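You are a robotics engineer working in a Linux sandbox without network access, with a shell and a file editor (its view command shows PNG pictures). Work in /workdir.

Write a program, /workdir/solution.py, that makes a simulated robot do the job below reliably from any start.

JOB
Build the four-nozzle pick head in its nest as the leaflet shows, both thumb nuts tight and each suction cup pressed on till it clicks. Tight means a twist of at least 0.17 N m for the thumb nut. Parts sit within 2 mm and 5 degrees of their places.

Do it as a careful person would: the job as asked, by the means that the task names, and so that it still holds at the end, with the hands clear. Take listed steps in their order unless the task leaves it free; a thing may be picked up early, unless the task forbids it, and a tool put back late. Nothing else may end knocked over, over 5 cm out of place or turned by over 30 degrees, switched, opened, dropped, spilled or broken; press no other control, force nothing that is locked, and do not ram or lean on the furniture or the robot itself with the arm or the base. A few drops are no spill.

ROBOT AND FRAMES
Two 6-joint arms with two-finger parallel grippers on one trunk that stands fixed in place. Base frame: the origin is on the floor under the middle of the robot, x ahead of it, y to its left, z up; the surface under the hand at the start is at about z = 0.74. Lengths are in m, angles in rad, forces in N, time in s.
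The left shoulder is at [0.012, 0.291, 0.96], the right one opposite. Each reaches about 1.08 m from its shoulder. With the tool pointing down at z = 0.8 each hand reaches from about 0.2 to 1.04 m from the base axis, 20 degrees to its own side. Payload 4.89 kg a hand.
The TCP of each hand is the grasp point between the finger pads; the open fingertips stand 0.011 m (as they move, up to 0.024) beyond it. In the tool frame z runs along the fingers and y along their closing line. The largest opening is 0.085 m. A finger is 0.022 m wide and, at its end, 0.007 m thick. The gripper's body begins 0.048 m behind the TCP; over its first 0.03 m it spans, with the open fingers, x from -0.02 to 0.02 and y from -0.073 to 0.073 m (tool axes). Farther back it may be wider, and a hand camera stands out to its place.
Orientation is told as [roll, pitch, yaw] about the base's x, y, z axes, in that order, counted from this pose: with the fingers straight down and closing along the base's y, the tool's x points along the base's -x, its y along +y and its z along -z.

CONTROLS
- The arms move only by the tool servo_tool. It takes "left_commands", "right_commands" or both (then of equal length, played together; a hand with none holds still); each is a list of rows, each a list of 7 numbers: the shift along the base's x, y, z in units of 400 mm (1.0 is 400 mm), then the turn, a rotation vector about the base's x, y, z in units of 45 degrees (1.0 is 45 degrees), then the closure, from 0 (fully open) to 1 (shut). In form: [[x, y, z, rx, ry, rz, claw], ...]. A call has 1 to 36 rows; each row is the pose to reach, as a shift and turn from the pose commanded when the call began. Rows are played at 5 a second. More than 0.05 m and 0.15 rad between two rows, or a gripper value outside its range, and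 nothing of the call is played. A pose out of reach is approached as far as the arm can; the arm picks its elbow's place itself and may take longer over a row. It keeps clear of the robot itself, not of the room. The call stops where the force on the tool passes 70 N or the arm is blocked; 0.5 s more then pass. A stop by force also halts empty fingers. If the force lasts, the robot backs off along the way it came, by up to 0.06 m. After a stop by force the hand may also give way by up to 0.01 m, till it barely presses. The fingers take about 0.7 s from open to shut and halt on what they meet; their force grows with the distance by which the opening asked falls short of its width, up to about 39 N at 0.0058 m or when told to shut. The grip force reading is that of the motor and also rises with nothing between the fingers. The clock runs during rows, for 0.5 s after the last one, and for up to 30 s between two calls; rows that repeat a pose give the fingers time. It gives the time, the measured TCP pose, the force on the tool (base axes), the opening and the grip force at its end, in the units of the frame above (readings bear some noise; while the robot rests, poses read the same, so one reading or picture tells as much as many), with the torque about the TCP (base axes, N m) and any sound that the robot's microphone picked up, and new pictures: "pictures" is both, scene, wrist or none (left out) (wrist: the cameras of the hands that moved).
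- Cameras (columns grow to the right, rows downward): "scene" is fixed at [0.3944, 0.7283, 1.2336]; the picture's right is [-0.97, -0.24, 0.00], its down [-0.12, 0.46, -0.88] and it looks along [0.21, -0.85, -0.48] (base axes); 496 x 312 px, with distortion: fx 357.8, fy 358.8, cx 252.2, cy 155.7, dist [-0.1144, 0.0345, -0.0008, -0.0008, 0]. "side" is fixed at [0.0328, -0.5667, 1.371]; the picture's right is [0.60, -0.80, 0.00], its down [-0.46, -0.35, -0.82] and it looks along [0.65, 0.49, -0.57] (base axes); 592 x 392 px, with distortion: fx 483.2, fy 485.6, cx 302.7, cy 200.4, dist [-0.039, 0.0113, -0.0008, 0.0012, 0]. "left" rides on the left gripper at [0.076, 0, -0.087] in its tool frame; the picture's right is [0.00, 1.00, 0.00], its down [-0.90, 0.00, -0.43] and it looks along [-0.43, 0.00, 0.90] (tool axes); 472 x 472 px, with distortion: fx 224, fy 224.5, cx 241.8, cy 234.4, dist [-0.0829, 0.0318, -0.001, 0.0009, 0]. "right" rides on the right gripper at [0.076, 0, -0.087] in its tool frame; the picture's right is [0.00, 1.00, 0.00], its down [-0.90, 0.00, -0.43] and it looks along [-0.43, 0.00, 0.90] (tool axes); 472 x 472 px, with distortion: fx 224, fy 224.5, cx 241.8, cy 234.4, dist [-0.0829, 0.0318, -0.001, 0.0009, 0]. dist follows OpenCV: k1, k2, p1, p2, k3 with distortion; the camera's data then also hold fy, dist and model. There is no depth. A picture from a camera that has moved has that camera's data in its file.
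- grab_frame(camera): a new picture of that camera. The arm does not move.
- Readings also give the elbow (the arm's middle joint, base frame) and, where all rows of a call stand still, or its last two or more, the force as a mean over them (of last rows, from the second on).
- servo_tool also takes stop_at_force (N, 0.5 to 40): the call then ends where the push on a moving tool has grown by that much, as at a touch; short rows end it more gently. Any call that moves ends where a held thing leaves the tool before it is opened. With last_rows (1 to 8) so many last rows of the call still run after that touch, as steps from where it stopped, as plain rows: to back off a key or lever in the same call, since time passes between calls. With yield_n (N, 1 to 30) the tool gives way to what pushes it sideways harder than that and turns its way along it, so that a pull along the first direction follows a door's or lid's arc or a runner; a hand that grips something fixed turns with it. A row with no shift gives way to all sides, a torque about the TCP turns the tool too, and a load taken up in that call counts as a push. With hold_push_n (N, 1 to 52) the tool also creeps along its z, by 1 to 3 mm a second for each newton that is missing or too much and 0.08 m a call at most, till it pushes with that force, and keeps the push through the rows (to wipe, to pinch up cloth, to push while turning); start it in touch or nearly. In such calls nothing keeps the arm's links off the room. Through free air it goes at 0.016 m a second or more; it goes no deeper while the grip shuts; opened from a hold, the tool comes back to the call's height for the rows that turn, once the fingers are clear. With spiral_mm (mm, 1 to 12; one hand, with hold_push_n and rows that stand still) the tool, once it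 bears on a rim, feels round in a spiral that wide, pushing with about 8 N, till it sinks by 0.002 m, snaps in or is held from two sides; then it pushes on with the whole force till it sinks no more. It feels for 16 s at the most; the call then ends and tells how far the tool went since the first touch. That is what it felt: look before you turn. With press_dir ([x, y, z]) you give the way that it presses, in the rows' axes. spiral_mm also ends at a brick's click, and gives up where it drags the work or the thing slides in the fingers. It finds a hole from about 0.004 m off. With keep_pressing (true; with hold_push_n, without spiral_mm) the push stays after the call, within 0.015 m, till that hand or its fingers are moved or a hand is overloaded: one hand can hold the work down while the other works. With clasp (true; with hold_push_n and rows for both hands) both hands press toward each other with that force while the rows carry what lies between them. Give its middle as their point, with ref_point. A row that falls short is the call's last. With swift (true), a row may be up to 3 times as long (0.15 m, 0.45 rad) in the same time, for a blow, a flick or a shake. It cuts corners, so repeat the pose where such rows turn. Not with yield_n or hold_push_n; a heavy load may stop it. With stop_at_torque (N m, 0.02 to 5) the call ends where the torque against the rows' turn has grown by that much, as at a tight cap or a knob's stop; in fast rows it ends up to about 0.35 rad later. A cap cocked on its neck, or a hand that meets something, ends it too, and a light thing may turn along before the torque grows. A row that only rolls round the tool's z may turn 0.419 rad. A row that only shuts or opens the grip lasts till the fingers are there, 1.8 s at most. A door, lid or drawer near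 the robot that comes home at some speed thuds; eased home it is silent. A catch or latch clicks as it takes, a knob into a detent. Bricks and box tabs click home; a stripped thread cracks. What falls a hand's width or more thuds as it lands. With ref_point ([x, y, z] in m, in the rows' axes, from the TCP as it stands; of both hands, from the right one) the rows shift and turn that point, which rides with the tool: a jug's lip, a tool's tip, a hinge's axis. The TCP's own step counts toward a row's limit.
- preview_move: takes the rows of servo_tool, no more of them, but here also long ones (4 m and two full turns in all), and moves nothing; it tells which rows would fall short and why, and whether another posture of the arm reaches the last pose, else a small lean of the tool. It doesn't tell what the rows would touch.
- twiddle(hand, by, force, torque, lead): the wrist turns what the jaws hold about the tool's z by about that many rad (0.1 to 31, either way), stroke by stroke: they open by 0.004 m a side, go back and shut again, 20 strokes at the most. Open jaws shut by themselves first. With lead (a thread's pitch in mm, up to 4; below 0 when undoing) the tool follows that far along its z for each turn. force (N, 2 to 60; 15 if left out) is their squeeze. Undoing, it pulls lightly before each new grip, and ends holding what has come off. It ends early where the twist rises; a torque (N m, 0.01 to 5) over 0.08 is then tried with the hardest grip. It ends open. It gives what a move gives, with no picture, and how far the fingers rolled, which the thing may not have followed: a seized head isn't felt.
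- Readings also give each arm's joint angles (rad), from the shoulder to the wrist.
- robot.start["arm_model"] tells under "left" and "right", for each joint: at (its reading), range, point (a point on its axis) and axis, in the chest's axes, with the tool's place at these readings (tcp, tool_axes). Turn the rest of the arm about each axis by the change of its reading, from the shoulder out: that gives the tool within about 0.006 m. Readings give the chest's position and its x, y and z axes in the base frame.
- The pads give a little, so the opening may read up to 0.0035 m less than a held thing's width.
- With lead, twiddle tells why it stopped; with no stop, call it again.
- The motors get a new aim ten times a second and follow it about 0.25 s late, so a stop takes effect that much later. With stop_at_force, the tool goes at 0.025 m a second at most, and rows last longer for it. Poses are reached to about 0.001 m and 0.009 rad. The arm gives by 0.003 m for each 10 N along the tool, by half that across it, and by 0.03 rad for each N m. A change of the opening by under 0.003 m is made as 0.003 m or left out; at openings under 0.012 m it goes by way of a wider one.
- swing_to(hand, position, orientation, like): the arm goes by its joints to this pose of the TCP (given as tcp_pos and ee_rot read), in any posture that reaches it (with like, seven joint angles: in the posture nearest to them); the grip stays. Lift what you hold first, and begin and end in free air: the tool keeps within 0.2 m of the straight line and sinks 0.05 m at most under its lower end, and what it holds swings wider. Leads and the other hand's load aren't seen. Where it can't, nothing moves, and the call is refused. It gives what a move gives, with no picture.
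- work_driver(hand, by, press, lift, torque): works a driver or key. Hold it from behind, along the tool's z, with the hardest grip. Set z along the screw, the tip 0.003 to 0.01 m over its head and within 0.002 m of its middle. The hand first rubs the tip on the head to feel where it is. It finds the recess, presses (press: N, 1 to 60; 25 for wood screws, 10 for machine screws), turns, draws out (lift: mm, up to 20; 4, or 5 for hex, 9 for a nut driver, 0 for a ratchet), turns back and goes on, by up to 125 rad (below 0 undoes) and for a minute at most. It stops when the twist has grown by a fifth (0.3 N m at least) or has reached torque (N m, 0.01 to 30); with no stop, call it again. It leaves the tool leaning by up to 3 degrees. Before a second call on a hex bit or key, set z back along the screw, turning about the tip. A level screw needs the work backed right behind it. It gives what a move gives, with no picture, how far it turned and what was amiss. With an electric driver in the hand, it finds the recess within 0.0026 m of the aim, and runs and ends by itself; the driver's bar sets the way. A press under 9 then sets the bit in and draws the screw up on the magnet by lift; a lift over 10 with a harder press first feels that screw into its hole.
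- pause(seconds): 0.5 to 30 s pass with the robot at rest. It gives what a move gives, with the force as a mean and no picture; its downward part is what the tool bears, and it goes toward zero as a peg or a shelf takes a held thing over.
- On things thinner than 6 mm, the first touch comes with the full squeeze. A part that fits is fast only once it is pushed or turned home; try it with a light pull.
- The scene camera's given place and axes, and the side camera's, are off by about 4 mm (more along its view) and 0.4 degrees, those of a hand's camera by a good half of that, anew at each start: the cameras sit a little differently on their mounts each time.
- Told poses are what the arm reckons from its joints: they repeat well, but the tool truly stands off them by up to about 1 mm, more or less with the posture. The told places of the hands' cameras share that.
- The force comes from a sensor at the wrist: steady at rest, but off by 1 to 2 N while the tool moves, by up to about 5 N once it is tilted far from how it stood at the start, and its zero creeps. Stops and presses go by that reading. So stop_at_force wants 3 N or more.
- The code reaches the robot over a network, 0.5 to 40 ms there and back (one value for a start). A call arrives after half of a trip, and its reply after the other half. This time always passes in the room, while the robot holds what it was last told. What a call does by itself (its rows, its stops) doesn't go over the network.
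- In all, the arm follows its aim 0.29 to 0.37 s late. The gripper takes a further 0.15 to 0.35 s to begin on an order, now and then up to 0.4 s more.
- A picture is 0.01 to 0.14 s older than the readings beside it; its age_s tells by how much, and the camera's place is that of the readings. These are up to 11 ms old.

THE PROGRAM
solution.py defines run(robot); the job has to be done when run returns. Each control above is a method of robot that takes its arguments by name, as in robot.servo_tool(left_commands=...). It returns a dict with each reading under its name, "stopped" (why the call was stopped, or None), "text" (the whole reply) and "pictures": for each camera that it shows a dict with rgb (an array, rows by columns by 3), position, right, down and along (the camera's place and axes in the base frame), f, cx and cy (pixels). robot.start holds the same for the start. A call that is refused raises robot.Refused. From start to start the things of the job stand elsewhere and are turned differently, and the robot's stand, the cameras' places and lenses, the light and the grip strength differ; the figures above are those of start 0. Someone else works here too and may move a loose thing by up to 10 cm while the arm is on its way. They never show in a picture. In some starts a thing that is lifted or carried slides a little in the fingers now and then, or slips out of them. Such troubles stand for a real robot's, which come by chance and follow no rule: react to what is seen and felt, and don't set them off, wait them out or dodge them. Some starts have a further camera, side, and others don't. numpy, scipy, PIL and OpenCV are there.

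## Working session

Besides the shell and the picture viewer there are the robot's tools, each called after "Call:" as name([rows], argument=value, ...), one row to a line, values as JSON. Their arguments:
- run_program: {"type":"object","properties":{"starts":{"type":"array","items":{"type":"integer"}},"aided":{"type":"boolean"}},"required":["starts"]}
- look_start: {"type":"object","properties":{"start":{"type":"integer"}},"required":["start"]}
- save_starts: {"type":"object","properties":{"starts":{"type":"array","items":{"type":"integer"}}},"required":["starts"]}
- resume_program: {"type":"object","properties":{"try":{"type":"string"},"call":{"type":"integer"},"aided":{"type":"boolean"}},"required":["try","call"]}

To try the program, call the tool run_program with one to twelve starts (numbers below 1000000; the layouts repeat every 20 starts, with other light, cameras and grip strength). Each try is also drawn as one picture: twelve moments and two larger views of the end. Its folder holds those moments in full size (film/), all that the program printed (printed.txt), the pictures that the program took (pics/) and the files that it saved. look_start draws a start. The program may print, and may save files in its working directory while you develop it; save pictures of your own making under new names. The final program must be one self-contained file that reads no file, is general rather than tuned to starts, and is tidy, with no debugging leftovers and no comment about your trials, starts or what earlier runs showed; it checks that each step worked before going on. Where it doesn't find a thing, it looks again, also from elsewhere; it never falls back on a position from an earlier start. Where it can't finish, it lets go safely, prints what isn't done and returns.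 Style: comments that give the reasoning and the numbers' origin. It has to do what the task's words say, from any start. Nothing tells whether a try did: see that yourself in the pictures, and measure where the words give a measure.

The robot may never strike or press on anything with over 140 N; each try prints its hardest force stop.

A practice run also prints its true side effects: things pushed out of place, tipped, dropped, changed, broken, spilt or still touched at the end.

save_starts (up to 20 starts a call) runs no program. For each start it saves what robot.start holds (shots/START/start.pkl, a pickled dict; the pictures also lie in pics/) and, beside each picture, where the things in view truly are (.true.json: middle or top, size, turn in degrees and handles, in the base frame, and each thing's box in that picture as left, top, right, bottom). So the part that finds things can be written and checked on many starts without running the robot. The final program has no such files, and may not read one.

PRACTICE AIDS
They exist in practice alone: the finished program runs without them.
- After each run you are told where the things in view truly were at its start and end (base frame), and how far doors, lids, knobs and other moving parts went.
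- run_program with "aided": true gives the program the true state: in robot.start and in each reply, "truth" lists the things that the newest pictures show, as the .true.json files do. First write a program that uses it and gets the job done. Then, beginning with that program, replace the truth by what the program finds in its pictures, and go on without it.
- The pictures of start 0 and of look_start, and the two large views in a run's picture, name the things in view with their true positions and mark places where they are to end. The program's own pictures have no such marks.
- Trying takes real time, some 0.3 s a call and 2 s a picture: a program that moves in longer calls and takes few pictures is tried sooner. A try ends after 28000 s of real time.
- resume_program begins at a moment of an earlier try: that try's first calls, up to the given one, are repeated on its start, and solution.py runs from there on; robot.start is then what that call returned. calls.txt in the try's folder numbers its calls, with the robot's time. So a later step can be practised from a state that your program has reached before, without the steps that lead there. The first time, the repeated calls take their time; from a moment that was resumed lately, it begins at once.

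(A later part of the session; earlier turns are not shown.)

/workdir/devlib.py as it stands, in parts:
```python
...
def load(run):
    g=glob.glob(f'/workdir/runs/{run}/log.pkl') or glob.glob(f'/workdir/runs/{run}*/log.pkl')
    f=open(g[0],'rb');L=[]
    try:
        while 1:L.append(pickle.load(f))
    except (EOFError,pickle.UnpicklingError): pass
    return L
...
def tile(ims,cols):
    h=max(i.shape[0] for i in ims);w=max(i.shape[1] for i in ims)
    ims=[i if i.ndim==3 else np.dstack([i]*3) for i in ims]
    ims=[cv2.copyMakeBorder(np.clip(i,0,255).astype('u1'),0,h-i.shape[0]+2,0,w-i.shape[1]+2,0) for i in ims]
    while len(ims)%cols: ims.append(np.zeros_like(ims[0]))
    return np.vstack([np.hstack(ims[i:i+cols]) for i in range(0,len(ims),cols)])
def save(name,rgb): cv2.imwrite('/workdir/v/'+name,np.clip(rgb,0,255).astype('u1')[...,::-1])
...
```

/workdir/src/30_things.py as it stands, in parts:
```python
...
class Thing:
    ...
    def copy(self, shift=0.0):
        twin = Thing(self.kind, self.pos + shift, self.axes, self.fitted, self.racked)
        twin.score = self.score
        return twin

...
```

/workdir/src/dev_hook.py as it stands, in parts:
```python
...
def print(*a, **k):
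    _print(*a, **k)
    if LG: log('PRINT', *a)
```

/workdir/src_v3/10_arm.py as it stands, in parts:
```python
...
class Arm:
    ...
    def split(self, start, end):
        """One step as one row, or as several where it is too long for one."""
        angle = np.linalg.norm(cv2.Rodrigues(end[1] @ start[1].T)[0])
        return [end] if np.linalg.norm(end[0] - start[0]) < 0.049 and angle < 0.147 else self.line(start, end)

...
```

```bash
cd /workdir && cat src/80_job.py
```

```text
# ---------------------------------------------------------------- building the pick head

# The leaflet's steps in their order: the part, its place along the block and the height of its foot
# above the block's. Place 1 is at the left as seen from the nest's label.
STEPS = ([("block", 0.0, 0.0)] + [("bush", x, 0.010) for x in PITCHES] + [("shaft", x, 0.014) for x in PITCHES]
         + [("sleeve", x, 0.024) for x in STUDS] + [("bar", 0.0, 0.058)] + [("nut", x, 0.066) for x in STUDS]
         + [("black cup", x, 0.0705) for x in PITCHES[::2]] + [("blue cup", x, 0.0705) for x in PITCHES[1::2]])
NEST_FLOOR = 0.010
TOUCH = 5.0                 # N: well above the force sensor's error in motion
SLIP = 0.008                # a part may hang this much lower in the fingers than it was taken
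CUP_PUSH = 20.0             # N: a cup snaps on at 10 to 14
NUT_TORQUE = 0.25           # N m: the 0.17 asked for, with a margin
THREAD, CHAMFER = 0.0064, 0.0016    # a nut sinks over its stud's chamfer, then runs down the thread
DOWN = [0.0, 0.0, -1.0]
FASTENED = ("nut", "black cup", "blue cup")

# Where to feel for a hole, as shift and twist. The chamfers catch about 1 mm, so the rings overlap.
TAPS = ([(np.zeros(3), 0.0)] * 2 + [(0.0012 * heading(a), 0.0) for a in np.radians([0, 180, 60, 240, 120, 300])]
        + [(np.zeros(3), twist) for twist in (0.012, -0.012)]
        + [(0.0022 * heading(a), 0.0) for a in np.radians([30, 90, 150, 210, 270, 330])])


class Builder(Watcher):
    """Fits the parts one by one, and mends what goes wrong on the way."""

    def __init__(self, robot):
        super().__init__(robot)
        self.under_way = None               # the move that is begun and not yet checked

    # ---- taking a part

    def pick(self, move):
        arm, thing, (pos, axes) = move.arm, move.thing, move.grip
        self.under_way = move
        arm.set_gap(move.opening)
        out, tips = way_out(axes), pos + axes[:, 2] * tip_reach(move.width)
        body = np.vstack(thing.hulls()[:None if thing.round else 1]) - tips
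        depth = np.max(body[np.abs(body @ axes[:, 0]) < 0.04] @ out) + abs(axes[:, 0] @ out) * PAD
        self.go(arm, (pos + out * (depth + 0.012), axes))
        # A last look from just above, as someone may have moved it meanwhile.
        view, planned = look(arm), thing.copy()
        if len(visible_outline(thing, view, self.around(thing))[0]) > 20:
            self.confirm(thing, [view] + thing.views)
            seen = self.confirm(thing.copy(), [view], ())
            log('hover', thing.kind, arm.side, (thing.middle - planned.middle) * 1000, seen)
            if seen < min(0.3, 0.5 * planned.score) or np.linalg.norm(thing.middle - planned.middle) > 0.004:
                raise Setback(f"the {thing.kind} is not where it was")
        pos, axes = carried((pos, axes), planned, thing)
        arm.move(pos, axes, stop_at_force=TOUCH)
        if arm.pos[2] > pos[2] + 0.002:
            raise Setback(f"the fingers met something at the {thing.kind}")
        arm.set_gap(0.0)
        log('grip', thing.kind, (arm.pos - pos) * 1000, arm.gap * 1000)
        # The pads give up to 3.5 mm, and a cup's rubber gives too.
        if not move.width - 0.0055 < arm.gap < move.width + 0.003:
            if arm.gap < 0.002:
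                self.scene.things.remove(thing)
                self.scene.refuted.append(thing.middle)
            self.let_go(move)
            raise Setback(f"the fingers missed the {thing.kind}")
        # The jaws centre the part between them; along the pads it stays where it stood.
        move.load.pos += (pos - arm.pos) @ axes * [1, 0, 1]
        self.scene.things.remove(thing)

    def holding(self, move):
        return move.arm.closure == 1 and move.arm.gap > 0.55 * move.width

    def check_held(self, move):
        if not self.holding(move):
            raise Setback(f"the {move.load.kind} slipped out of the fingers")

    # ---- leaving it

    def deliver(self, move):
        arm, target = move.arm, move.target
        entry = GRIPS[target.kind][3] if target.fitted else RACK_DEPTH * target.racked
        self.go(arm, (move.release[0] + UP * (entry + 0.012), move.axes), move.load)
        self.check_held(move)
        if target.fitted and target.kind == "nut":
            self.lower(move, CHAMFER, THREAD)
            self.screw_on(move)
        elif target.fitted and "cup" in target.kind:
            self.press_on(move)
        elif not entry:
            self.stand(move)
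        elif target.kind == "shaft":
            self.insert_shaft(move, entry)
        else:
            self.lower(move, entry)
        self.let_go(move)
        self.check_placed(move)
        self.under_way = None

    def tap(self, move, taps, height=0.0):
        """Lowers the part till it bears, at one place after another round its own. Yields each time
        how far it still is from `height` above its seat."""
        arm, (seat, axes) = move.arm, move.release
        for k, (shift, twist) in enumerate(taps):
            place, turned = seat + shift + UP * (height - 0.005), turn(UP * twist) @ axes
            lifted = arm.aim[0] + UP * 0.003
            across = [(lifted, arm.aim_axes)] + [(np.append(place[:2], lifted[2]), turned)] * 2
            arm.play(across * (k > 0) + [(place, turned)], free=False, stop_at_force=TOUCH)
            log('tap', (arm.pos - seat) * 1000, arm.force, arm.link.reply['stopped'])
            self.check_held(move)
            yield arm.pos[2] - seat[2] - height

    def lower(self, move, entry, height=0.0):
        """Lets the part sink by `entry` into its hole. As it may have slid in the fingers, it also
        counts as in where it sinks below the rim felt beside that place."""
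        rim = entry
        for short in self.tap(move, TAPS, height):
            if short < min(SLIP, rim - 0.45 * entry):
                return
            rim = max(rim, short)
        raise Setback(f"the {move.load.kind} did not go home")

    def stand(self, move):
        """Stands the part on the bench. Anything that it could meet there is 14 mm high or more."""
        if next(self.tap(move, TAPS[:1])) > 0.012:
            self.scene.avoid(move.target.middle)
            raise Setback(f"the {move.load.kind} met something on the bench")

    def insert_shaft(self, move, entry):
        """A shaft is held 53 mm from its foot, which then misses the hole if it slid even a little."""
        for taps in (TAPS[:1], TAPS[1:4], TAPS[1:8]):
            for short in self.tap(move, taps):
                if short < 0.004:
                    return
            move.arm.shift(UP * max(entry + 0.012 - short, 0.005), free=False)
            self.straighten(move, short - entry)
            move.arm.move(move.release[0] + UP * (entry + 0.012), move.axes)
        raise Setback("the shaft did not go home")

    def straighten(self, move, felt):
        """Finds from a picture how far the held part has slid down and swung about the closing line,
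        and mends the move to suit. One view confounds the two, so the slide that was felt counts too."""
        view, load = look(move.arm), move.load
        pivot, trials = UP * (tip_reach(move.width) - 0.008), []
        for lean, slide in itertools.product(np.radians(np.arange(-12, 12.1, 1)), np.arange(-0.004, 0.0101, 0.001)):
            swing = turn([0.0, lean, 0.0])
            held = Thing(load.kind, pivot + swing @ (load.pos + load.axis * -slide - pivot), swing @ load.axes)
            seen = Thing(load.kind, view.tool_pos + view.tool_axes @ held.pos, view.tool_axes @ held.axes)
            trials.append((rate(seen, [view], ()) - 30 * min(abs(slide - felt), 0.004) - 0.2 * abs(lean), lean, held))
        _, lean, move.load = max(trials, key=lambda trial: trial[0])
        log('straighten', _, np.degrees(lean), (move.load.pos - load.pos) * 1000, felt * 1000)
        move.axes, move.tilt = move.axes @ turn([0.0, -lean, 0.0]), move.tilt - lean

    def press_on(self, move):
        """Presses a cup over its shaft's tip till it is heard to snap."""
        arm = move.arm
        for _ in self.tap(move, TAPS[:8]):
            arm.stay(8, hold_push_n=CUP_PUSH, press_dir=DOWN)
            log('press', (arm.pos - move.release[0]) * 1000, arm.force, self.link.heard("snap"), self.link.reply['stopped'])
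            snapped = self.link.heard("snap", "click")
            arm.shift(UP * (0.001 if snapped else 0.004), free=False)
            if snapped:
                return
        raise Setback(f"the {move.load.kind} did not click")

    def twiddle(self, arm, **options):
        """Returns how far the fingers rolled and what was told."""
        text = self.link.call("twiddle", hand=arm.side, force=15, **options)["text"]
        arm.take_over()
        log('twiddle', arm.pos * 1000, arm.gap, text[text.find('fingers rolled'):])
        return float((re.findall(r"fingers rolled: (-?[\d.]+)", text) or [0])[0]), text

    def screw_on(self, move):
        """Runs the nut down its 1 mm thread, which takes about 38 rad, and tightens it."""
        arm, seat = move.arm, move.release[0]
        total, tight = 0.0, False
        while total < 90 and not tight:
            rolled, text = self.twiddle(arm, by=20, torque=NUT_TORQUE, lead=1.0)
            total, tight = total + max(rolled, 1.0), "rose to the torque" in text
            if "hold nothing" in text:
                raise Setback("the nut fell off its stud")
            if not tight:
                # 5 mm above the plain grip the pads still cover the knurl and sweep over the next shaft.
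                arm.move(seat + UP * 0.005, free=False, stop_at_force=TOUCH)
        if tight and total > 28:
            return
        # It bound early or never took the thread: undo it, which ends with the nut in the fingers.
        for _ in range(5):
            self.twiddle(arm, by=-20, torque=2 * NUT_TORQUE, lead=-1.0)
            if arm.gap < move.width + 0.003:
                arm.set_gap(0.0)
                break
        raise Setback("the nut did not run down and come tight")

    def let_go(self, move):
        if move.arm.closure == 1:
            move.arm.set_gap(max(move.opening, move.arm.gap + 0.005))

    def check_placed(self, move):
        """Lifts the hand off the part and makes sure from a picture that it is where it belongs. Nuts
        and cups have proved that already, by the torque and the snap."""
        arm, target = move.arm, move.target
        lift = max(target.round * (target.solids()[:, 6].max() + 0.03 - arm.aim[0][2]), 0.03)
        arm.shift(way_out(move.axes) * lift, 0.6)
        self.scene.things.append(target)
        if not target.fitted:
            there = self.confirm(target, [look(arm)]) > 0.45
            log('placed', target.kind, target.pos, target.score)
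        elif target.kind in FASTENED:
            there = True
        else:
            view = look(arm)
            if target.kind in ("block", "bush", "shaft"):
                self.follow_block(view, 1.0 if target.kind == "block" else 0.5)
            there = self.rise_of(target, [self.face_head(arm, target.middle) if target.kind == "shaft" else view]) == 0
        if not there:
            self.scene.things.remove(target)
            raise Setback(f"the {target.kind} is not plain to see in its place")

    def follow_block(self, view, share):
        """The block has some play in the nest, and the arm stands up to 1 mm off its readings, so the
        head's place is kept up to date from the views taken right over it."""
        block, head = self.scene.one("block"), [t for t in self.scene.things if t.fitted]
        shift = np.clip(refine(block.copy(), [view], self.around(block), SLIDE).pos - block.pos, -0.001, 0.001)
        log('follow', shift * 1000)
        for thing in head:
            thing.pos = thing.pos + share * shift

    def rise_of(self, part, views):
        """How far above its seat the views show a part, or None if they don't show it."""
        solids = self.around(part)
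        rises = np.arange(0.004 * (part.kind in FASTENED), GRIPS[part.kind][3] + 0.002, 0.002)
        scores = np.array([rate(part.copy(UP * rise), views, solids) for rise in rises])
        log('seated', part.kind, np.round(scores, 2)[:10])
        # A slim part looks much the same a little higher, so the seat has the benefit of the doubt.
        best = np.argmax(scores - 0.15 * (rises > 0))
        return rises[best] if scores[best] > 0.4 else None

    # ---- getting parts ready

    def plan(self, things, targets, lay=False):
        """A move of any of these things: a roomy one if there is one, else a tight one."""
        for need in (0.004, 0.0012):
            for thing in things:
                move = plan_move(self.scene, self.arms_for((2 * thing.middle + targets[0].pos) / 3), thing, targets, lay, need)
                if move:
                    return move
        return None

    def places_for(self, thing, lay=False):
        return self.empty_holes() if thing.kind == "shaft" and not lay else free_places(self.scene, self.arms, thing)

    def set_aside(self, thing, spared=()):
        """Gets a thing one move nearer to standing free: stands it on a free place, or lays it there,
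        or takes away its nearest neighbour, or pushes it clear."""
        if thing.in_doubt:
            return self.inspect(thing)
        for lay in (False, True):
            possible = thing.round and not thing.upright if lay else thing.kind != "shaft" or thing.ready
            places = possible and self.places_for(thing, lay)
            move = places and self.plan([thing], places, lay)
            if move:
                log('ASIDE', thing.kind, thing.pos, thing.axis, '->', move.target.pos, move.target.axis)
                self.pick(move)
                return self.deliver(move)
        near = self.near(thing, 0.04, spared)
        if near:
            return self.set_aside(near[0], (*spared, thing))
        return self.shove(spared[0] if spared else thing)

    def shove(self, thing):
        plan = plan_shove(self.scene, self.arms_for(thing.middle), thing)
        if plan:
            arm, start, end = plan
            log('SHOVE', thing.kind, thing.middle, start[0], end[0])
            arm.set_gap(0.0)
            self.go(arm, (start[0] + UP * 0.03, start[1]))
            if not arm.move(*start, stop_at_force=TOUCH):
                arm.move(*end, stop_at_force=2 * TOUCH)
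            arm.shift(0.003 * unit(start[0] - end[0]))
        self.scene.things.remove(thing)
        self.search(thing.middle, thing.kind)
        raise Setback(f"there was no room to take the {thing.kind}")

    def near(self, thing, margin, spared=()):
        """The loose small parts within a margin of a thing's footprint, nearest first."""
        rows = [(distance_to(thing.solids(), t.corners() * [1, 1, 0]).min(), t) for t in self.scene.loose(*ROUND)
                if t is not thing and t not in spared and not t.racked]
        return [t for distance, t in sorted(rows, key=lambda row: row[0]) if distance < margin]

    def advance(self, goal):
        """Does the next thing toward having a part fitted at a goal."""
        parts = sorted(self.scene.loose(goal.kind),
                       key=lambda t: (t.in_doubt, not t.upright, np.linalg.norm(t.middle - goal.pos)))
        riders = [t for t in self.near(parts[0], -0.002) if not goal.round and t.foothold()[2] > parts[0].middle[2]]
        in_the_way = self.near(goal, 0.004) + riders
        if in_the_way:
            return self.set_aside(in_the_way[0])
        move = self.plan([t for t in parts if t.ready and not t.in_doubt], [goal])
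        if not move:
            return self.set_aside(parts[0])
        self.pick(move)
        return self.deliver(move)

    # ---- mending

    def put_down(self, move):
        """Leaves what the hand still holds on a free place; a shaft goes back to its rack, unless it
        has just failed to. Returns whether there was such a place."""
        yaw, holes = np.arctan2(*-move.axes[1::-1, 0]), self.empty_holes() * (move.load.kind == "shaft" and move.target.fitted)
        move.put_downs += 1
        if move.put_downs > 3 or not find_release(self.scene, move, yaw, holes + free_places(self.scene, self.arms, move.thing), 0.002):
            return False
        self.deliver(move)
        return True

    def find_at_seat(self, arm, part):
        """Looks from two sides whether a part is in its place after all, or stands on top of it."""
        arm.shift(UP * 0.04)
        arm.set_gap(FULL_GAP)
        rise = self.rise_of(part, [self.face_head(arm, part.middle, side) for side in (-0.45, 0.45)])
        if rise is not None:
            part.fitted, part.pos, part.score = rise == 0, part.pos + UP * rise, 1.0
            self.scene.things.append(part)
        return rise is not None

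    def recover(self, move):
        """After a setback: frees the hand, then looks where it went wrong, and all over if need be."""
        if self.holding(move) and self.put_down(move):
            return
        self.let_go(move)
        arm, kind, place = move.arm, move.load.kind, move.arm.pos
        over_seat = move.target.fitted and np.linalg.norm((place - move.release[0])[:2]) < 0.03
        if not (over_seat and self.missing(kind) and self.find_at_seat(arm, move.target)):
            # The hand stops some way past where it lost the part.
            back = move.grip[0] - place
            self.search(place + unit(back) * min(0.07, np.linalg.norm(back) / 2), kind)
        self.under_way = None
        if self.missing(kind):
            self.search_all(0, kind)

    def fit(self, kind, x, z):
        """Carries out one step of the leaflet. Returns whether it is done."""
        nest, setbacks, sweeps = self.scene.one("nest"), 0, 0
        for _ in range(50):
            foot = nest.world(UP * NEST_FLOOR) if kind == "block" else self.scene.one("block").pos
            goal = Thing(kind, foot + nest.axes @ [x, 0, z], nest.axes, fitted=True)
            if any(t.fitted and np.linalg.norm(t.pos - goal.pos) < 0.005 for t in self.scene.all(kind)):
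                return True
            if setbacks > 8 or (sweeps == 3 and not self.under_way and not self.scene.loose(kind)):
                break
            try:
                if self.under_way:
                    self.recover(self.under_way)
                elif self.scene.loose(kind):
                    self.advance(goal)
                else:
                    sweeps += 1
                    self.search_all(sweeps, kind)
            except Setback as setback:
                print(f"{setback}; trying again")
                setbacks += 1
        return False

    def withdraw(self):
        """Takes both hands away. What one still holds is first put down, if need be where it came from."""
        move = self.under_way
        if move and self.holding(move):
            with contextlib.suppress(Setback):
                self.put_down(move)
        if move and self.holding(move):
            move.arm.play(self.scene.route(move.arm, (move.grip[0] + UP * 0.03, move.grip[1]), move.load))
            move.arm.move(*move.grip, stop_at_force=TOUCH)
        if move:
            self.let_go(move)
        for arm in self.arms:
            self.park(arm)


def run(robot):
    job, steps = Builder(robot), list(STEPS)
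    try:
        job.survey()
        job.complete_stock()
        while steps and job.fit(*steps[0]):
            steps.pop(0)
    except (Setback, robot.Refused) as trouble:
        print(f"Giving up: {trouble}")
    job.withdraw()
    print("Not fitted: " + ", ".join(kind for kind, _, _ in steps) if steps else "The pick head is built.")
```

View /workdir/runs/019_start2005/film.png

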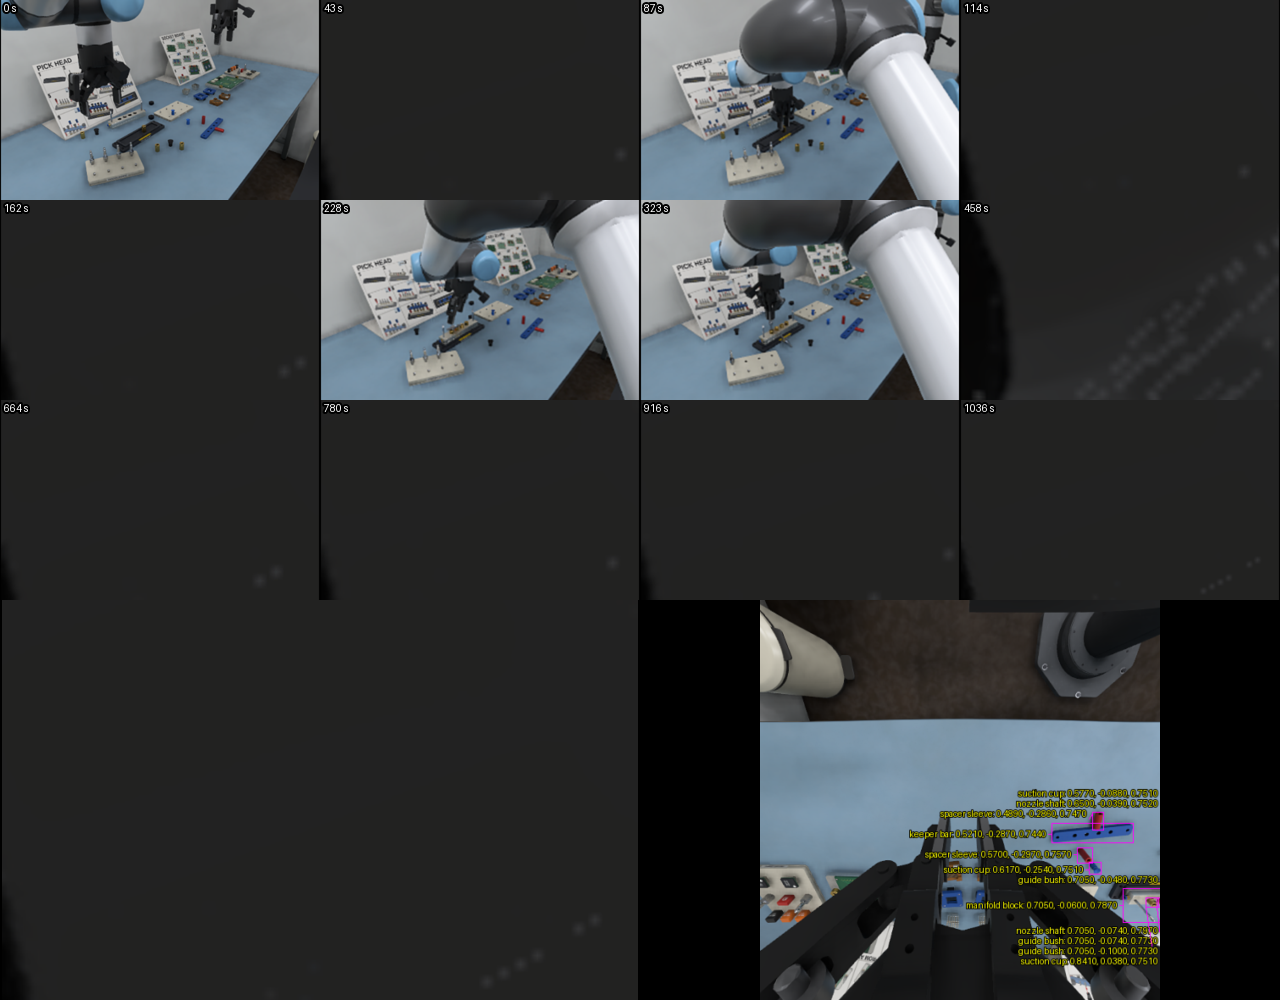

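```bash
cd /workdir && cat devlib.py pc.py; ls runs/019_start2005 | head -50; sed -n 495,520p runs/019_start2005/calls.txt | cut -c1-250
```

```text
import pickle,numpy as np,cv2,glob,json,types,os
def load(run):
    g=glob.glob(f'/workdir/runs/{run}/log.pkl') or glob.glob(f'/workdir/runs/{run}*/log.pkl')
    f=open(g[0],'rb');L=[]
    try:
        while 1:L.append(pickle.load(f))
    except (EOFError,pickle.UnpicklingError): pass
    return L
def lib():
    m=types.ModuleType('sol')
    for f in sorted(glob.glob('/workdir/src/[0-9]*.py')): exec(compile(open(f).read(),f,'exec'),m.__dict__)
    return m
def replay(S,run,upto=None):
    """-> link, arms, views rebuilt from a log"""
    L=load(run); rob=types.SimpleNamespace(start=L[0][2]); link=S.Link(rob)
    arms={s:S.Arm(link,s) for s in('left','right')}; views=[]
    for i,(n,kw,o) in enumerate(L[1:upto],1):
        if 'clock' in o: link.reply=o
        if n=='grab_frame' and kw['camera'] in arms:
            v=S.View(arms[kw['camera']],o['pictures'][kw['camera']]); v.call=i; views.append(v)
    for v in views: v.refresh()
    return link,arms,views
def truth(s):
    th={}
    for f in glob.glob(f'/workdir/shots/{s%20}/pics/*.true.json'):
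        for t in json.load(open(f))['things']: th[(t['name'],tuple(t['centre']))]=t
    return [th[k] for k in sorted(th)]
def tile(ims,cols):
    h=max(i.shape[0] for i in ims);w=max(i.shape[1] for i in ims)
    ims=[i if i.ndim==3 else np.dstack([i]*3) for i in ims]
    ims=[cv2.copyMakeBorder(np.clip(i,0,255).astype('u1'),0,h-i.shape[0]+2,0,w-i.shape[1]+2,0) for i in ims]
    while len(ims)%cols: ims.append(np.zeros_like(ims[0]))
    return np.vstack([np.hstack(ims[i:i+cols]) for i in range(0,len(ims),cols)])
def save(name,rgb): cv2.imwrite('/workdir/v/'+name,np.clip(rgb,0,255).astype('u1')[...,::-1])
np.set_printoptions(suppress=True,linewidth=170,precision=4)
def scene(S,s):
    link,arms,views=replay(S,f'006_start{s}'); th,cal=pickle.load(open(f'/workdir/v/cal{s}.pkl','rb'))
    for a,(m,o) in zip(arms.values(),cal): a.mount,a.offset=m,o
    for v in views: v.refresh()
    return link,arms,views,[S.Thing(*t) for t in th]
def crop(S,v,c,h=0.03,n=200,things=()):
    u=v.project(c); k=v.scale(c)*h*2/n
    M=np.array([[k,0,u[0]-k*n/2],[0,k,u[1]-k*n/2]])
    im=cv2.warpAffine(v.rgb.astype('f4'),M,(n,n),flags=cv2.INTER_CUBIC|cv2.WARP_INVERSE_MAP); im=np.clip(im*150/np.median(v.rgb[...,1][v.clear>0]),0,255).astype('u1').copy()
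    for t in things:
        for p in (v.project(t.outline(v)[0])-u)/k+n/2: cv2.circle(im,(int(p[0]*16),int(p[1]*16)),12,(0,255,0),-1,cv2.LINE_AA,4)
    return im
def at(S,run,call):
    """job as it was at the last saved state before call, plus view(c) for the log's pictures"""
    L=load(run); d=f'/workdir/runs/{run}'
    n=max(k for k in (int(f.split('_')[-1][:-4]) for f in glob.glob(d+'/state_*.pkl')) if k<=call)
    st=pickle.load(open(f'{d}/state_{n}.pkl','rb')); S.log=lambda *a:None; S.keep=lambda j:0
    job=S.Builder(types.SimpleNamespace(start=L[0][2]))
    for a,x in zip(job.arms,st['arms']): a.__dict__.update(x)
    def mk(x):
        t=S.Thing(x['kind'],x['pos']); t.racked=x['kind']=='shaft' and x['axes'][2,2]>.96 and not x['fitted']; t.__dict__.update(x); return t
    job.area=st['area']; job.scene.things=[mk(x) for x in st['things']]; job.scene.leaflet=mk(st['leaflet']); job.scene.strange=st['strange']
    def view(c):
        k=c
        while 'clock' not in L[k][2]: k-=1
        job.link.reply=L[k][2]; cam=L[c][1]['camera']; v=S.View(job.arms[cam=='right'],L[c][2]['pictures'][cam]); v.call=c; return v
    def views(lo,hi): return [view(c) for c in range(lo,min(hi+1,len(L))) if L[c][0]=='grab_frame']
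    return job,views,L
class Rob:
    def __init__(s,run):
        s.f=open(f'/workdir/runs/{run}/log.pkl','rb'); s.start=pickle.load(s.f)[2]
    def __getattr__(s,n):
        def f(**kw):
            m,k,o=pickle.load(s.f); assert m==n,(m,n); return o
        return f
def surveyed(S,run):
    """job after calibration (before the parts are sought) and the survey's views"""
    S.log=lambda *a:None; job=S.Builder(Rob(run)); got=[]
    class Stop(Exception): pass
    def ts(views,*a): got.append(views); raise Stop
    job.take_stock=ts
    try: job.survey()
    except Stop: pass
    del job.take_stock
    return job,got[0]
def save_case(name,job,views,**extra):
    d=dict(things=[dict(t.__dict__,views=[]) for t in job.scene.things],leaflet=job.scene.leaflet.__dict__,strange=job.scene.strange,area=job.area,
           arms=[{k:v for k,v in a.__dict__.items() if k!='link'} for a in job.arms],start={k:v for k,v in job.link.robot.start.items() if k not in('pictures','truth')},
           views=[dict({k:x for k,x in v.__dict__.items() if k not in('arm','logs')},clear=v.clear.astype('u1')) for v in views],extra=extra)
    pickle.dump(d,open(f'/workdir/cases/{name}.pkl','wb'))
def case(S,name):
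    st=pickle.load(open(f'/workdir/cases/{name}.pkl','rb')); S.log=lambda *a:None
    job=S.Builder(types.SimpleNamespace(start=st['start']))
    for a,x in zip(job.arms,st['arms']): a.__dict__.update(x)
    def mk(x):
        t=S.Thing(x['kind'],x['pos']); t.racked=x['kind']=='shaft' and x['axes'][2,2]>.96 and not x['fitted']; t.__dict__.update(x); return t
    job.area=st['area']; job.scene.things=[mk(x) for x in st['things']]; job.scene.leaflet=mk(st['leaflet']); job.scene.strange=st['strange']
    vs=[]
    for x in st['views']:
        v=S.View.__new__(S.View); v.__dict__.update(x); v.clear=v.clear.astype('f4'); v.read_colours(); vs.append(v)
    return job,vs,st['extra']
def cases(pat): return sorted(os.path.basename(f)[:-4] for f in glob.glob(f'/workdir/cases/{pat}.pkl'))
# pc.py half n cols  run:lo-hi:x,y,z ...  -> v/a.png crops round a point
from devlib import *
import sys
S=lib(); ims=[]
for a in sys.argv[4:]:
    run,r,p=a.split(':'); lo,hi=map(int,r.split('-')); job,views,L=at(S,run,lo); p=np.array(list(map(float,p.split(','))))
    for v in views(lo,hi):
        if v.sees(p) or lo==hi:
            im=crop(S,v,p,float(sys.argv[1]),int(sys.argv[2])); cv2.putText(im,'%s %d'%(run[9:],v.call),(4,14),0,0.45,(255,255,0),1); ims.append(im)
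    del L
save('a.png',tile(ims,int(sys.argv[3])))
calls.txt
dev.txt
film
film.png
log.pkl
pics
printed.txt
solution.py
state_103.pkl
state_119.pkl
state_218.pkl
state_230.pkl
state_49.pkl
state_500.pkl
state_73.pkl
state_83.pkl
state_93.pkl
495 839.3 s servo_tool
496 840.6 s servo_tool
497 841.7 s servo_tool
498 841.7 s grab_frame
499 845.8 s servo_tool
500 845.8 s grab_frame
501 850.7 s servo_tool
502 851.6 s servo_tool
503 851.6 s grab_frame
504 856.6 s servo_tool
505 857.5 s servo_tool
506 862.0 s servo_tool
507 862.0 s grab_frame
508 866.9 s servo_tool
509 867.8 s servo_tool
510 872.2 s servo_tool
511 872.3 s grab_frame
512 877.1 s servo_tool
513 878.0 s servo_tool
514 878.0 s grab_frame
515 882.9 s servo_tool
516 888.1 s servo_tool
517 888.1 s grab_frame
518 888.1 s grab_frame
519 890.0 s servo_tool
520 890.0 s grab_frame
```

```bash
cd /workdir && cat > t36.py <<'E'
from devlib import *
import sys
L=load(sys.argv[1]); ims=[]
for c in map(int,sys.argv[3:]):
    o=L[c][2]; cam=L[c][1]['camera']; im=np.ascontiguousarray(o['pictures'][cam]['rgb']).copy()
    cv2.putText(im,str(c),(4,20),0,0.7,(255,255,0),2); ims.append(im)
save('a.png',tile(ims,int(sys.argv[2])))
E
python3 - <<'E'
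from devlib import *
L=load('019_start2005')
print([i for i in range(119,240) if L[i][0]=='grab_frame'])
for i in range(122,142):
    n,kw,o=L[i]
    if 'clock' in o: print(i,n,np.array(o['left_tcp_pos']),o['left_ee_rot'],o['left_contact_force'],o['left_finger_gap'],(o['stopped'] or '')[:80], [l for l in o['text'].split('\n') if 'heard' in l])
E
python3 pc.py 0.06 400 4 019_start2005:126-147:0.705,0.0,0.80 019_start2005:163-182:0.705,0.0,0.80
```

```text
[119, 122, 128, 134, 139, 141, 145, 147, 149, 151, 153, 155, 158, 165, 171, 180, 182, 186, 188, 190, 192, 194, 196, 199, 205, 211, 216, 218, 221, 228, 230, 232, 234, 237]
123 servo_tool [0.6223 0.0578 0.8188] [0.002, -0.076, -1.573] [0.0, -0.7, 0.3] 0.0177  []
124 servo_tool [0.6223 0.0578 0.8187] [0.002, -0.076, -1.573] [-0.4, -0.4, 0.3] 0.0081  []
125 servo_tool [ 0.7048 -0.0212  0.8674] [0.004, -0.004, -1.571] [0.0, -0.2, 0.0] 0.0081  []
126 servo_tool [ 0.7055 -0.0213  0.8608] [0.002, -0.004, -1.571] [0.1, -0.7, 1.5] 0.0081 stopped in row 1 (left hand): the force on the tool changed by as much as was as []
127 servo_tool [ 0.7051 -0.0212  0.867 ] [0.002, -0.004, -1.571] [0.2, -0.6, -0.6] 0.0081  []
129 servo_tool [ 0.7049 -0.0236  0.872 ] [0.0, 0.19, -1.571] [0.1, -0.2, 0.1] 0.0081  []
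130 servo_tool [ 0.7056 -0.0244  0.8466] [0.0, 0.188, -1.571] [0.2, -0.3, 0.8] 0.0081 stopped in row 1 (left hand): the force on the tool changed by as much as was as []
131 servo_tool [ 0.7056 -0.0244  0.8462] [0.0, 0.188, -1.571] [0.0, -0.6, 0.8] 0.0081 stopped in row 4 (left hand): the force on the tool changed by as much as was as []
132 servo_tool [ 0.7041 -0.0243  0.8462] [0.0, 0.188, -1.571] [0.1, -0.4, 0.3] 0.0081 stopped in row 4 (left hand): the force on the tool changed by as much as was as []
133 servo_tool [ 0.704  -0.0236  0.8722] [0.0, 0.188, -1.571] [-0.1, -0.4, -0.2] 0.0081  []
135 servo_tool [ 0.7049 -0.0238  0.8777] [0.002, 0.208, -1.571] [0.0, -0.1, 0.1] 0.0081  []
136 servo_tool [ 0.7056 -0.0249  0.8449] [0.002, 0.21, -1.571] [0.1, -0.2, 0.5] 0.0081 stopped in row 1 (left hand): the force on the tool changed by as much as was as []
137 servo_tool [ 0.7057 -0.0249  0.845 ] [0.002, 0.21, -1.571] [-0.1, 0.1, 0.8] 0.0177  []
138 servo_tool [ 0.7053 -0.0246  0.8754] [0.002, 0.208, -1.571] [-0.3, -0.3, 0.0] 0.0177  []
140 servo_tool [ 0.6848 -0.0215  0.8743] [0.002, -0.251, 0.002] [0.4, -0.3, 0.0] 0.0177  []
```

View /workdir/v/a.png

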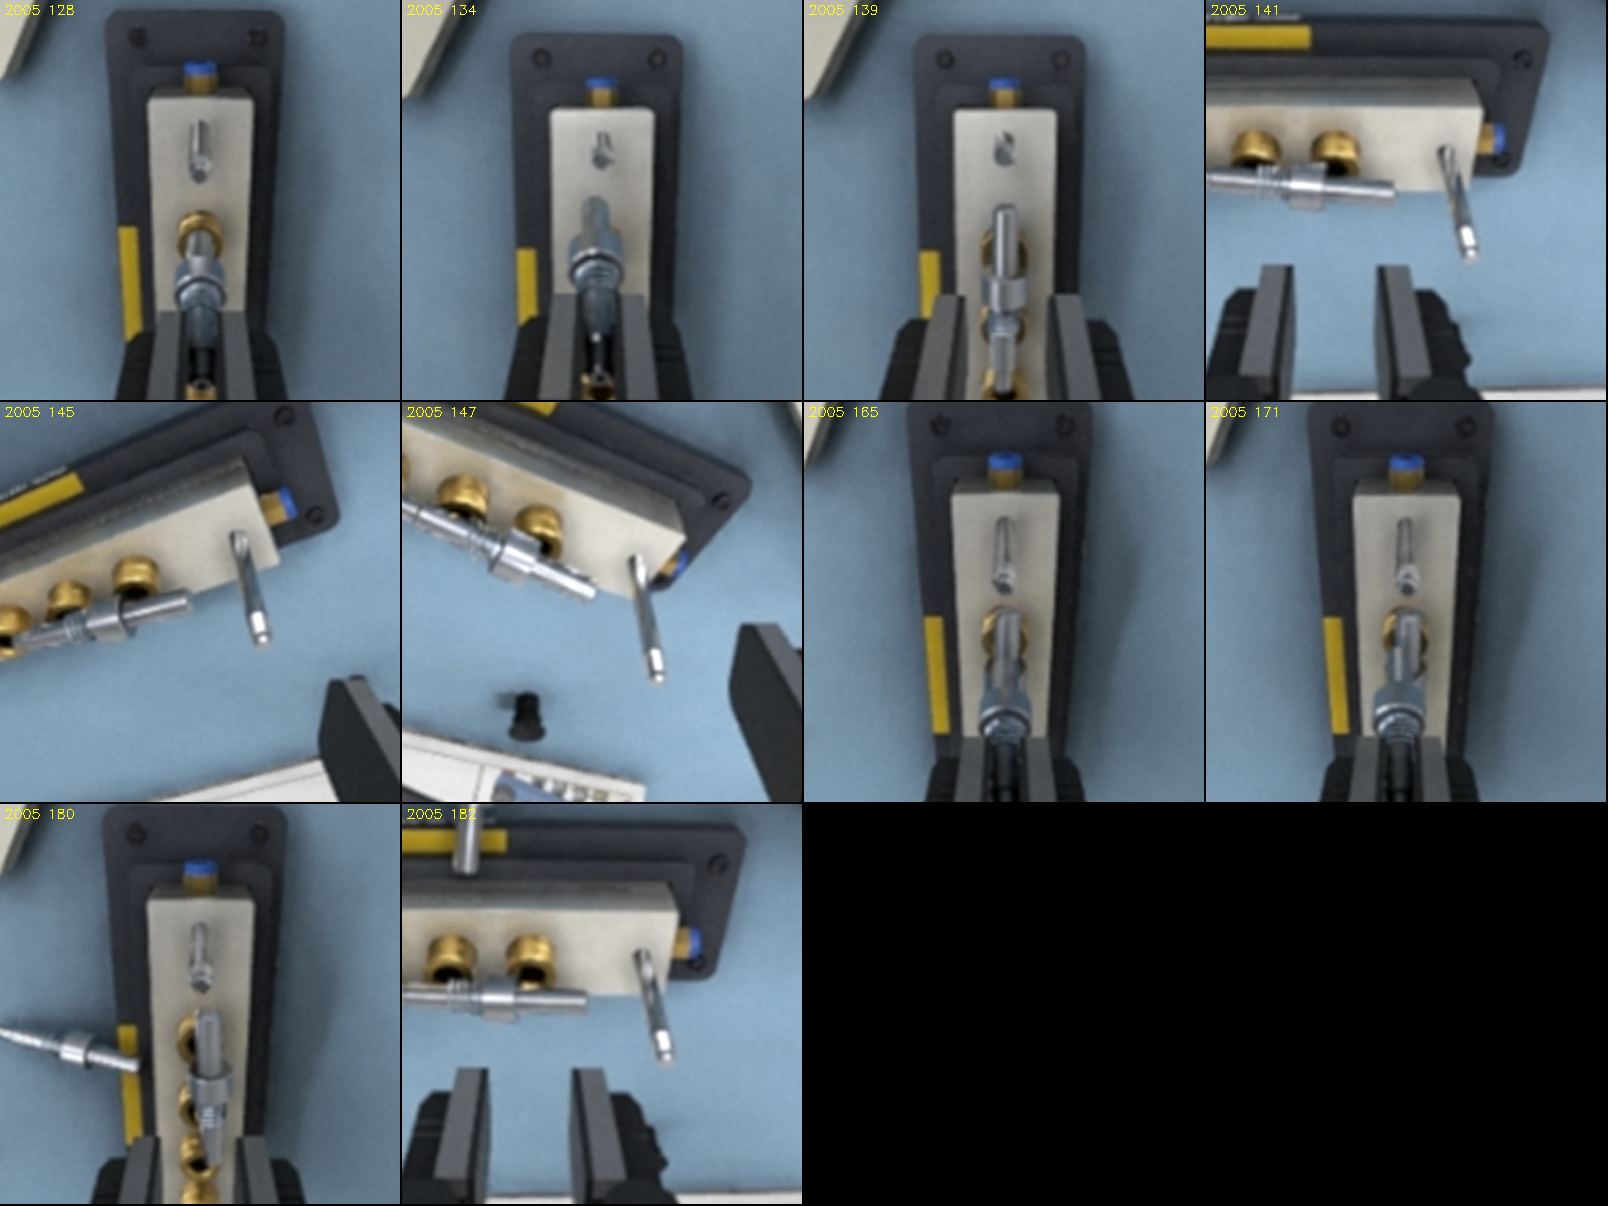

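```bash
cd /workdir && cat t35.py; grep -H "straighten" runs/01[5-9]*/dev.txt | cut -c1-140; grep -H -B6 -A3 "straighten" runs/019_start{103,104,106,108,1110,1116,1107,2014,2017}/dev.txt | cut -c1-150 | sed 's/runs.019_start//; s/.dev.txt//' | head -120
```

```text
from devlib import *
import time
S=lib(); ims=[]
for run,src,c in (('017_start1116','016_start1116',155),('018_start1110','016_start1110',131)):
    job,views,L0=at(S,src,c); L=load(run); job.link.reply=L[0][2]; arm=job.arms[0]
    v=S.View(arm,L[1][2]['pictures']['left'])
    tip=S.tip_reach(.008); load0=S.Thing('shaft',S.UP*(tip+.045),np.diag([1,-1,-1.])); pivot=S.UP*(tip-.008)
    def mk(lean,s,y=0):
        r=S.turn([0,lean,0]); p=pivot+r@(load0.pos+S.UP*s-pivot)+[0,y,0]
        return S.Thing('shaft',v.tool_pos+v.tool_axes@p,v.tool_axes@r@load0.axes)
    t=time.time(); leans=np.radians(np.arange(-10,10.1,1)); ss=np.arange(-2,10.1,1)/1000
    M=np.array([[S.rate(mk(l,s),[v],np.zeros((0,7))) for l in leans] for s in ss])
    print(run,time.time()-t,v.tool_axes[:,0]); print((M*100).round().astype(int))
    i,j=np.unravel_index(M.argmax(),M.shape); b=mk(leans[j],ss[i]); print(np.degrees(leans[j]),ss[i],b.middle,b.pos)
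    ims+=[crop(S,v,b.middle,.035,400,[b]),crop(S,v,b.middle,.035,400,[mk(0,0)])]
save('a.png',tile(ims,2))
runs/019_start2005/dev.txt:#128 21s straighten 0.723 -11 [-11.12 0 3.902] 5.56
runs/019_start2005/dev.txt:#134 22s straighten 0.631 -1 [-2.244 0 5.664] -13.7
runs/019_start2005/dev.txt:#165 29s straighten 0.707 0 [0 0 0] 11
runs/019_start2005/dev.txt:#171 30s straighten 0.597 -3 [-1.933 0 10.28] 9.8
runs/019_start2005/dev.txt:#205 37s straighten 0.658 -3 [-2.552 0 -4.059] 15.4
runs/019_start2005/dev.txt:#211 38s straighten 0.621 -4 [-3.879 0 3.684] 2.53
runs/019_start2005/dev.txt:#493 174s straighten 0.716 -1 [-1.099 0 9.99] -12.1
runs/019_start2014/dev.txt:#141 19s straighten 0.835 -7 [-6.787 0 2.607] 1.54
runs/019_start2014/dev.txt:#181 22s straighten 0.842 -4 [-4.138 0 5.873] 5.8
2014-#132 18s seated bush [0.82 0.54 0.41 0.31 0.29 0.25 0.43 0.42]
2014-#132 18s ==== STEP 5 shaft 132
2014-#132 18s SLIDE shaft 5.32 1.54
2014-#135 19s hover shaft left [0 0 0] 0.578
2014-#137 19s grip shaft [-0.099 0.152 -0.337] 8
2014-#139 19s tap [-0.006 -0.541 23.54] [0.3 0 1.8] stopped in row 1 (left hand): touch
2014:#141 19s straighten 0.835 -7 [-6.787 0 2.607] 1.54
2014-#143 19s tap [0.196 0.488 -1.141] [-0.2 0.4 1.6] stopped in row 1 (left hand): touch
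2014-#146 19s follow [0.116 0.158 0]
2014-#148 19s seated shaft [0.55 0.47 0.38 0.34 0.27 0.27 0.21 0.17 0.15 0.13]
--
2014-#170 20s follow [-0.021 0.042 0]
2014-#172 20s seated shaft [0.64 0.61 0.55 0.57 0.51 0.45 0.46 0.41 0.37 0.3]
2014-#172 20s ==== STEP 8 shaft 172
2014-#175 21s hover shaft left [0 0 0] 0.606
2014-#177 21s grip shaft [-0.073 0.248 0.317] 8
2014-#179 21s tap [0.273 -0.108 27.8] [-0.2 -0.1 1.5] stopped in row 1 (left hand): touch
2014:#181 22s straighten 0.842 -4 [-4.138 0 5.873] 5.8
2014-#183 22s tap [-0.025 -0.136 0.039] [0.1 0.1 1.3] stopped in row 1 (left hand): touch
2014-#186 22s follow [0.071 -0.117 0]
2014-#188 22s seated shaft [0.66 0.55 0.46 0.38 0.33 0.34 0.25 0.21 0.19 0.15]
```

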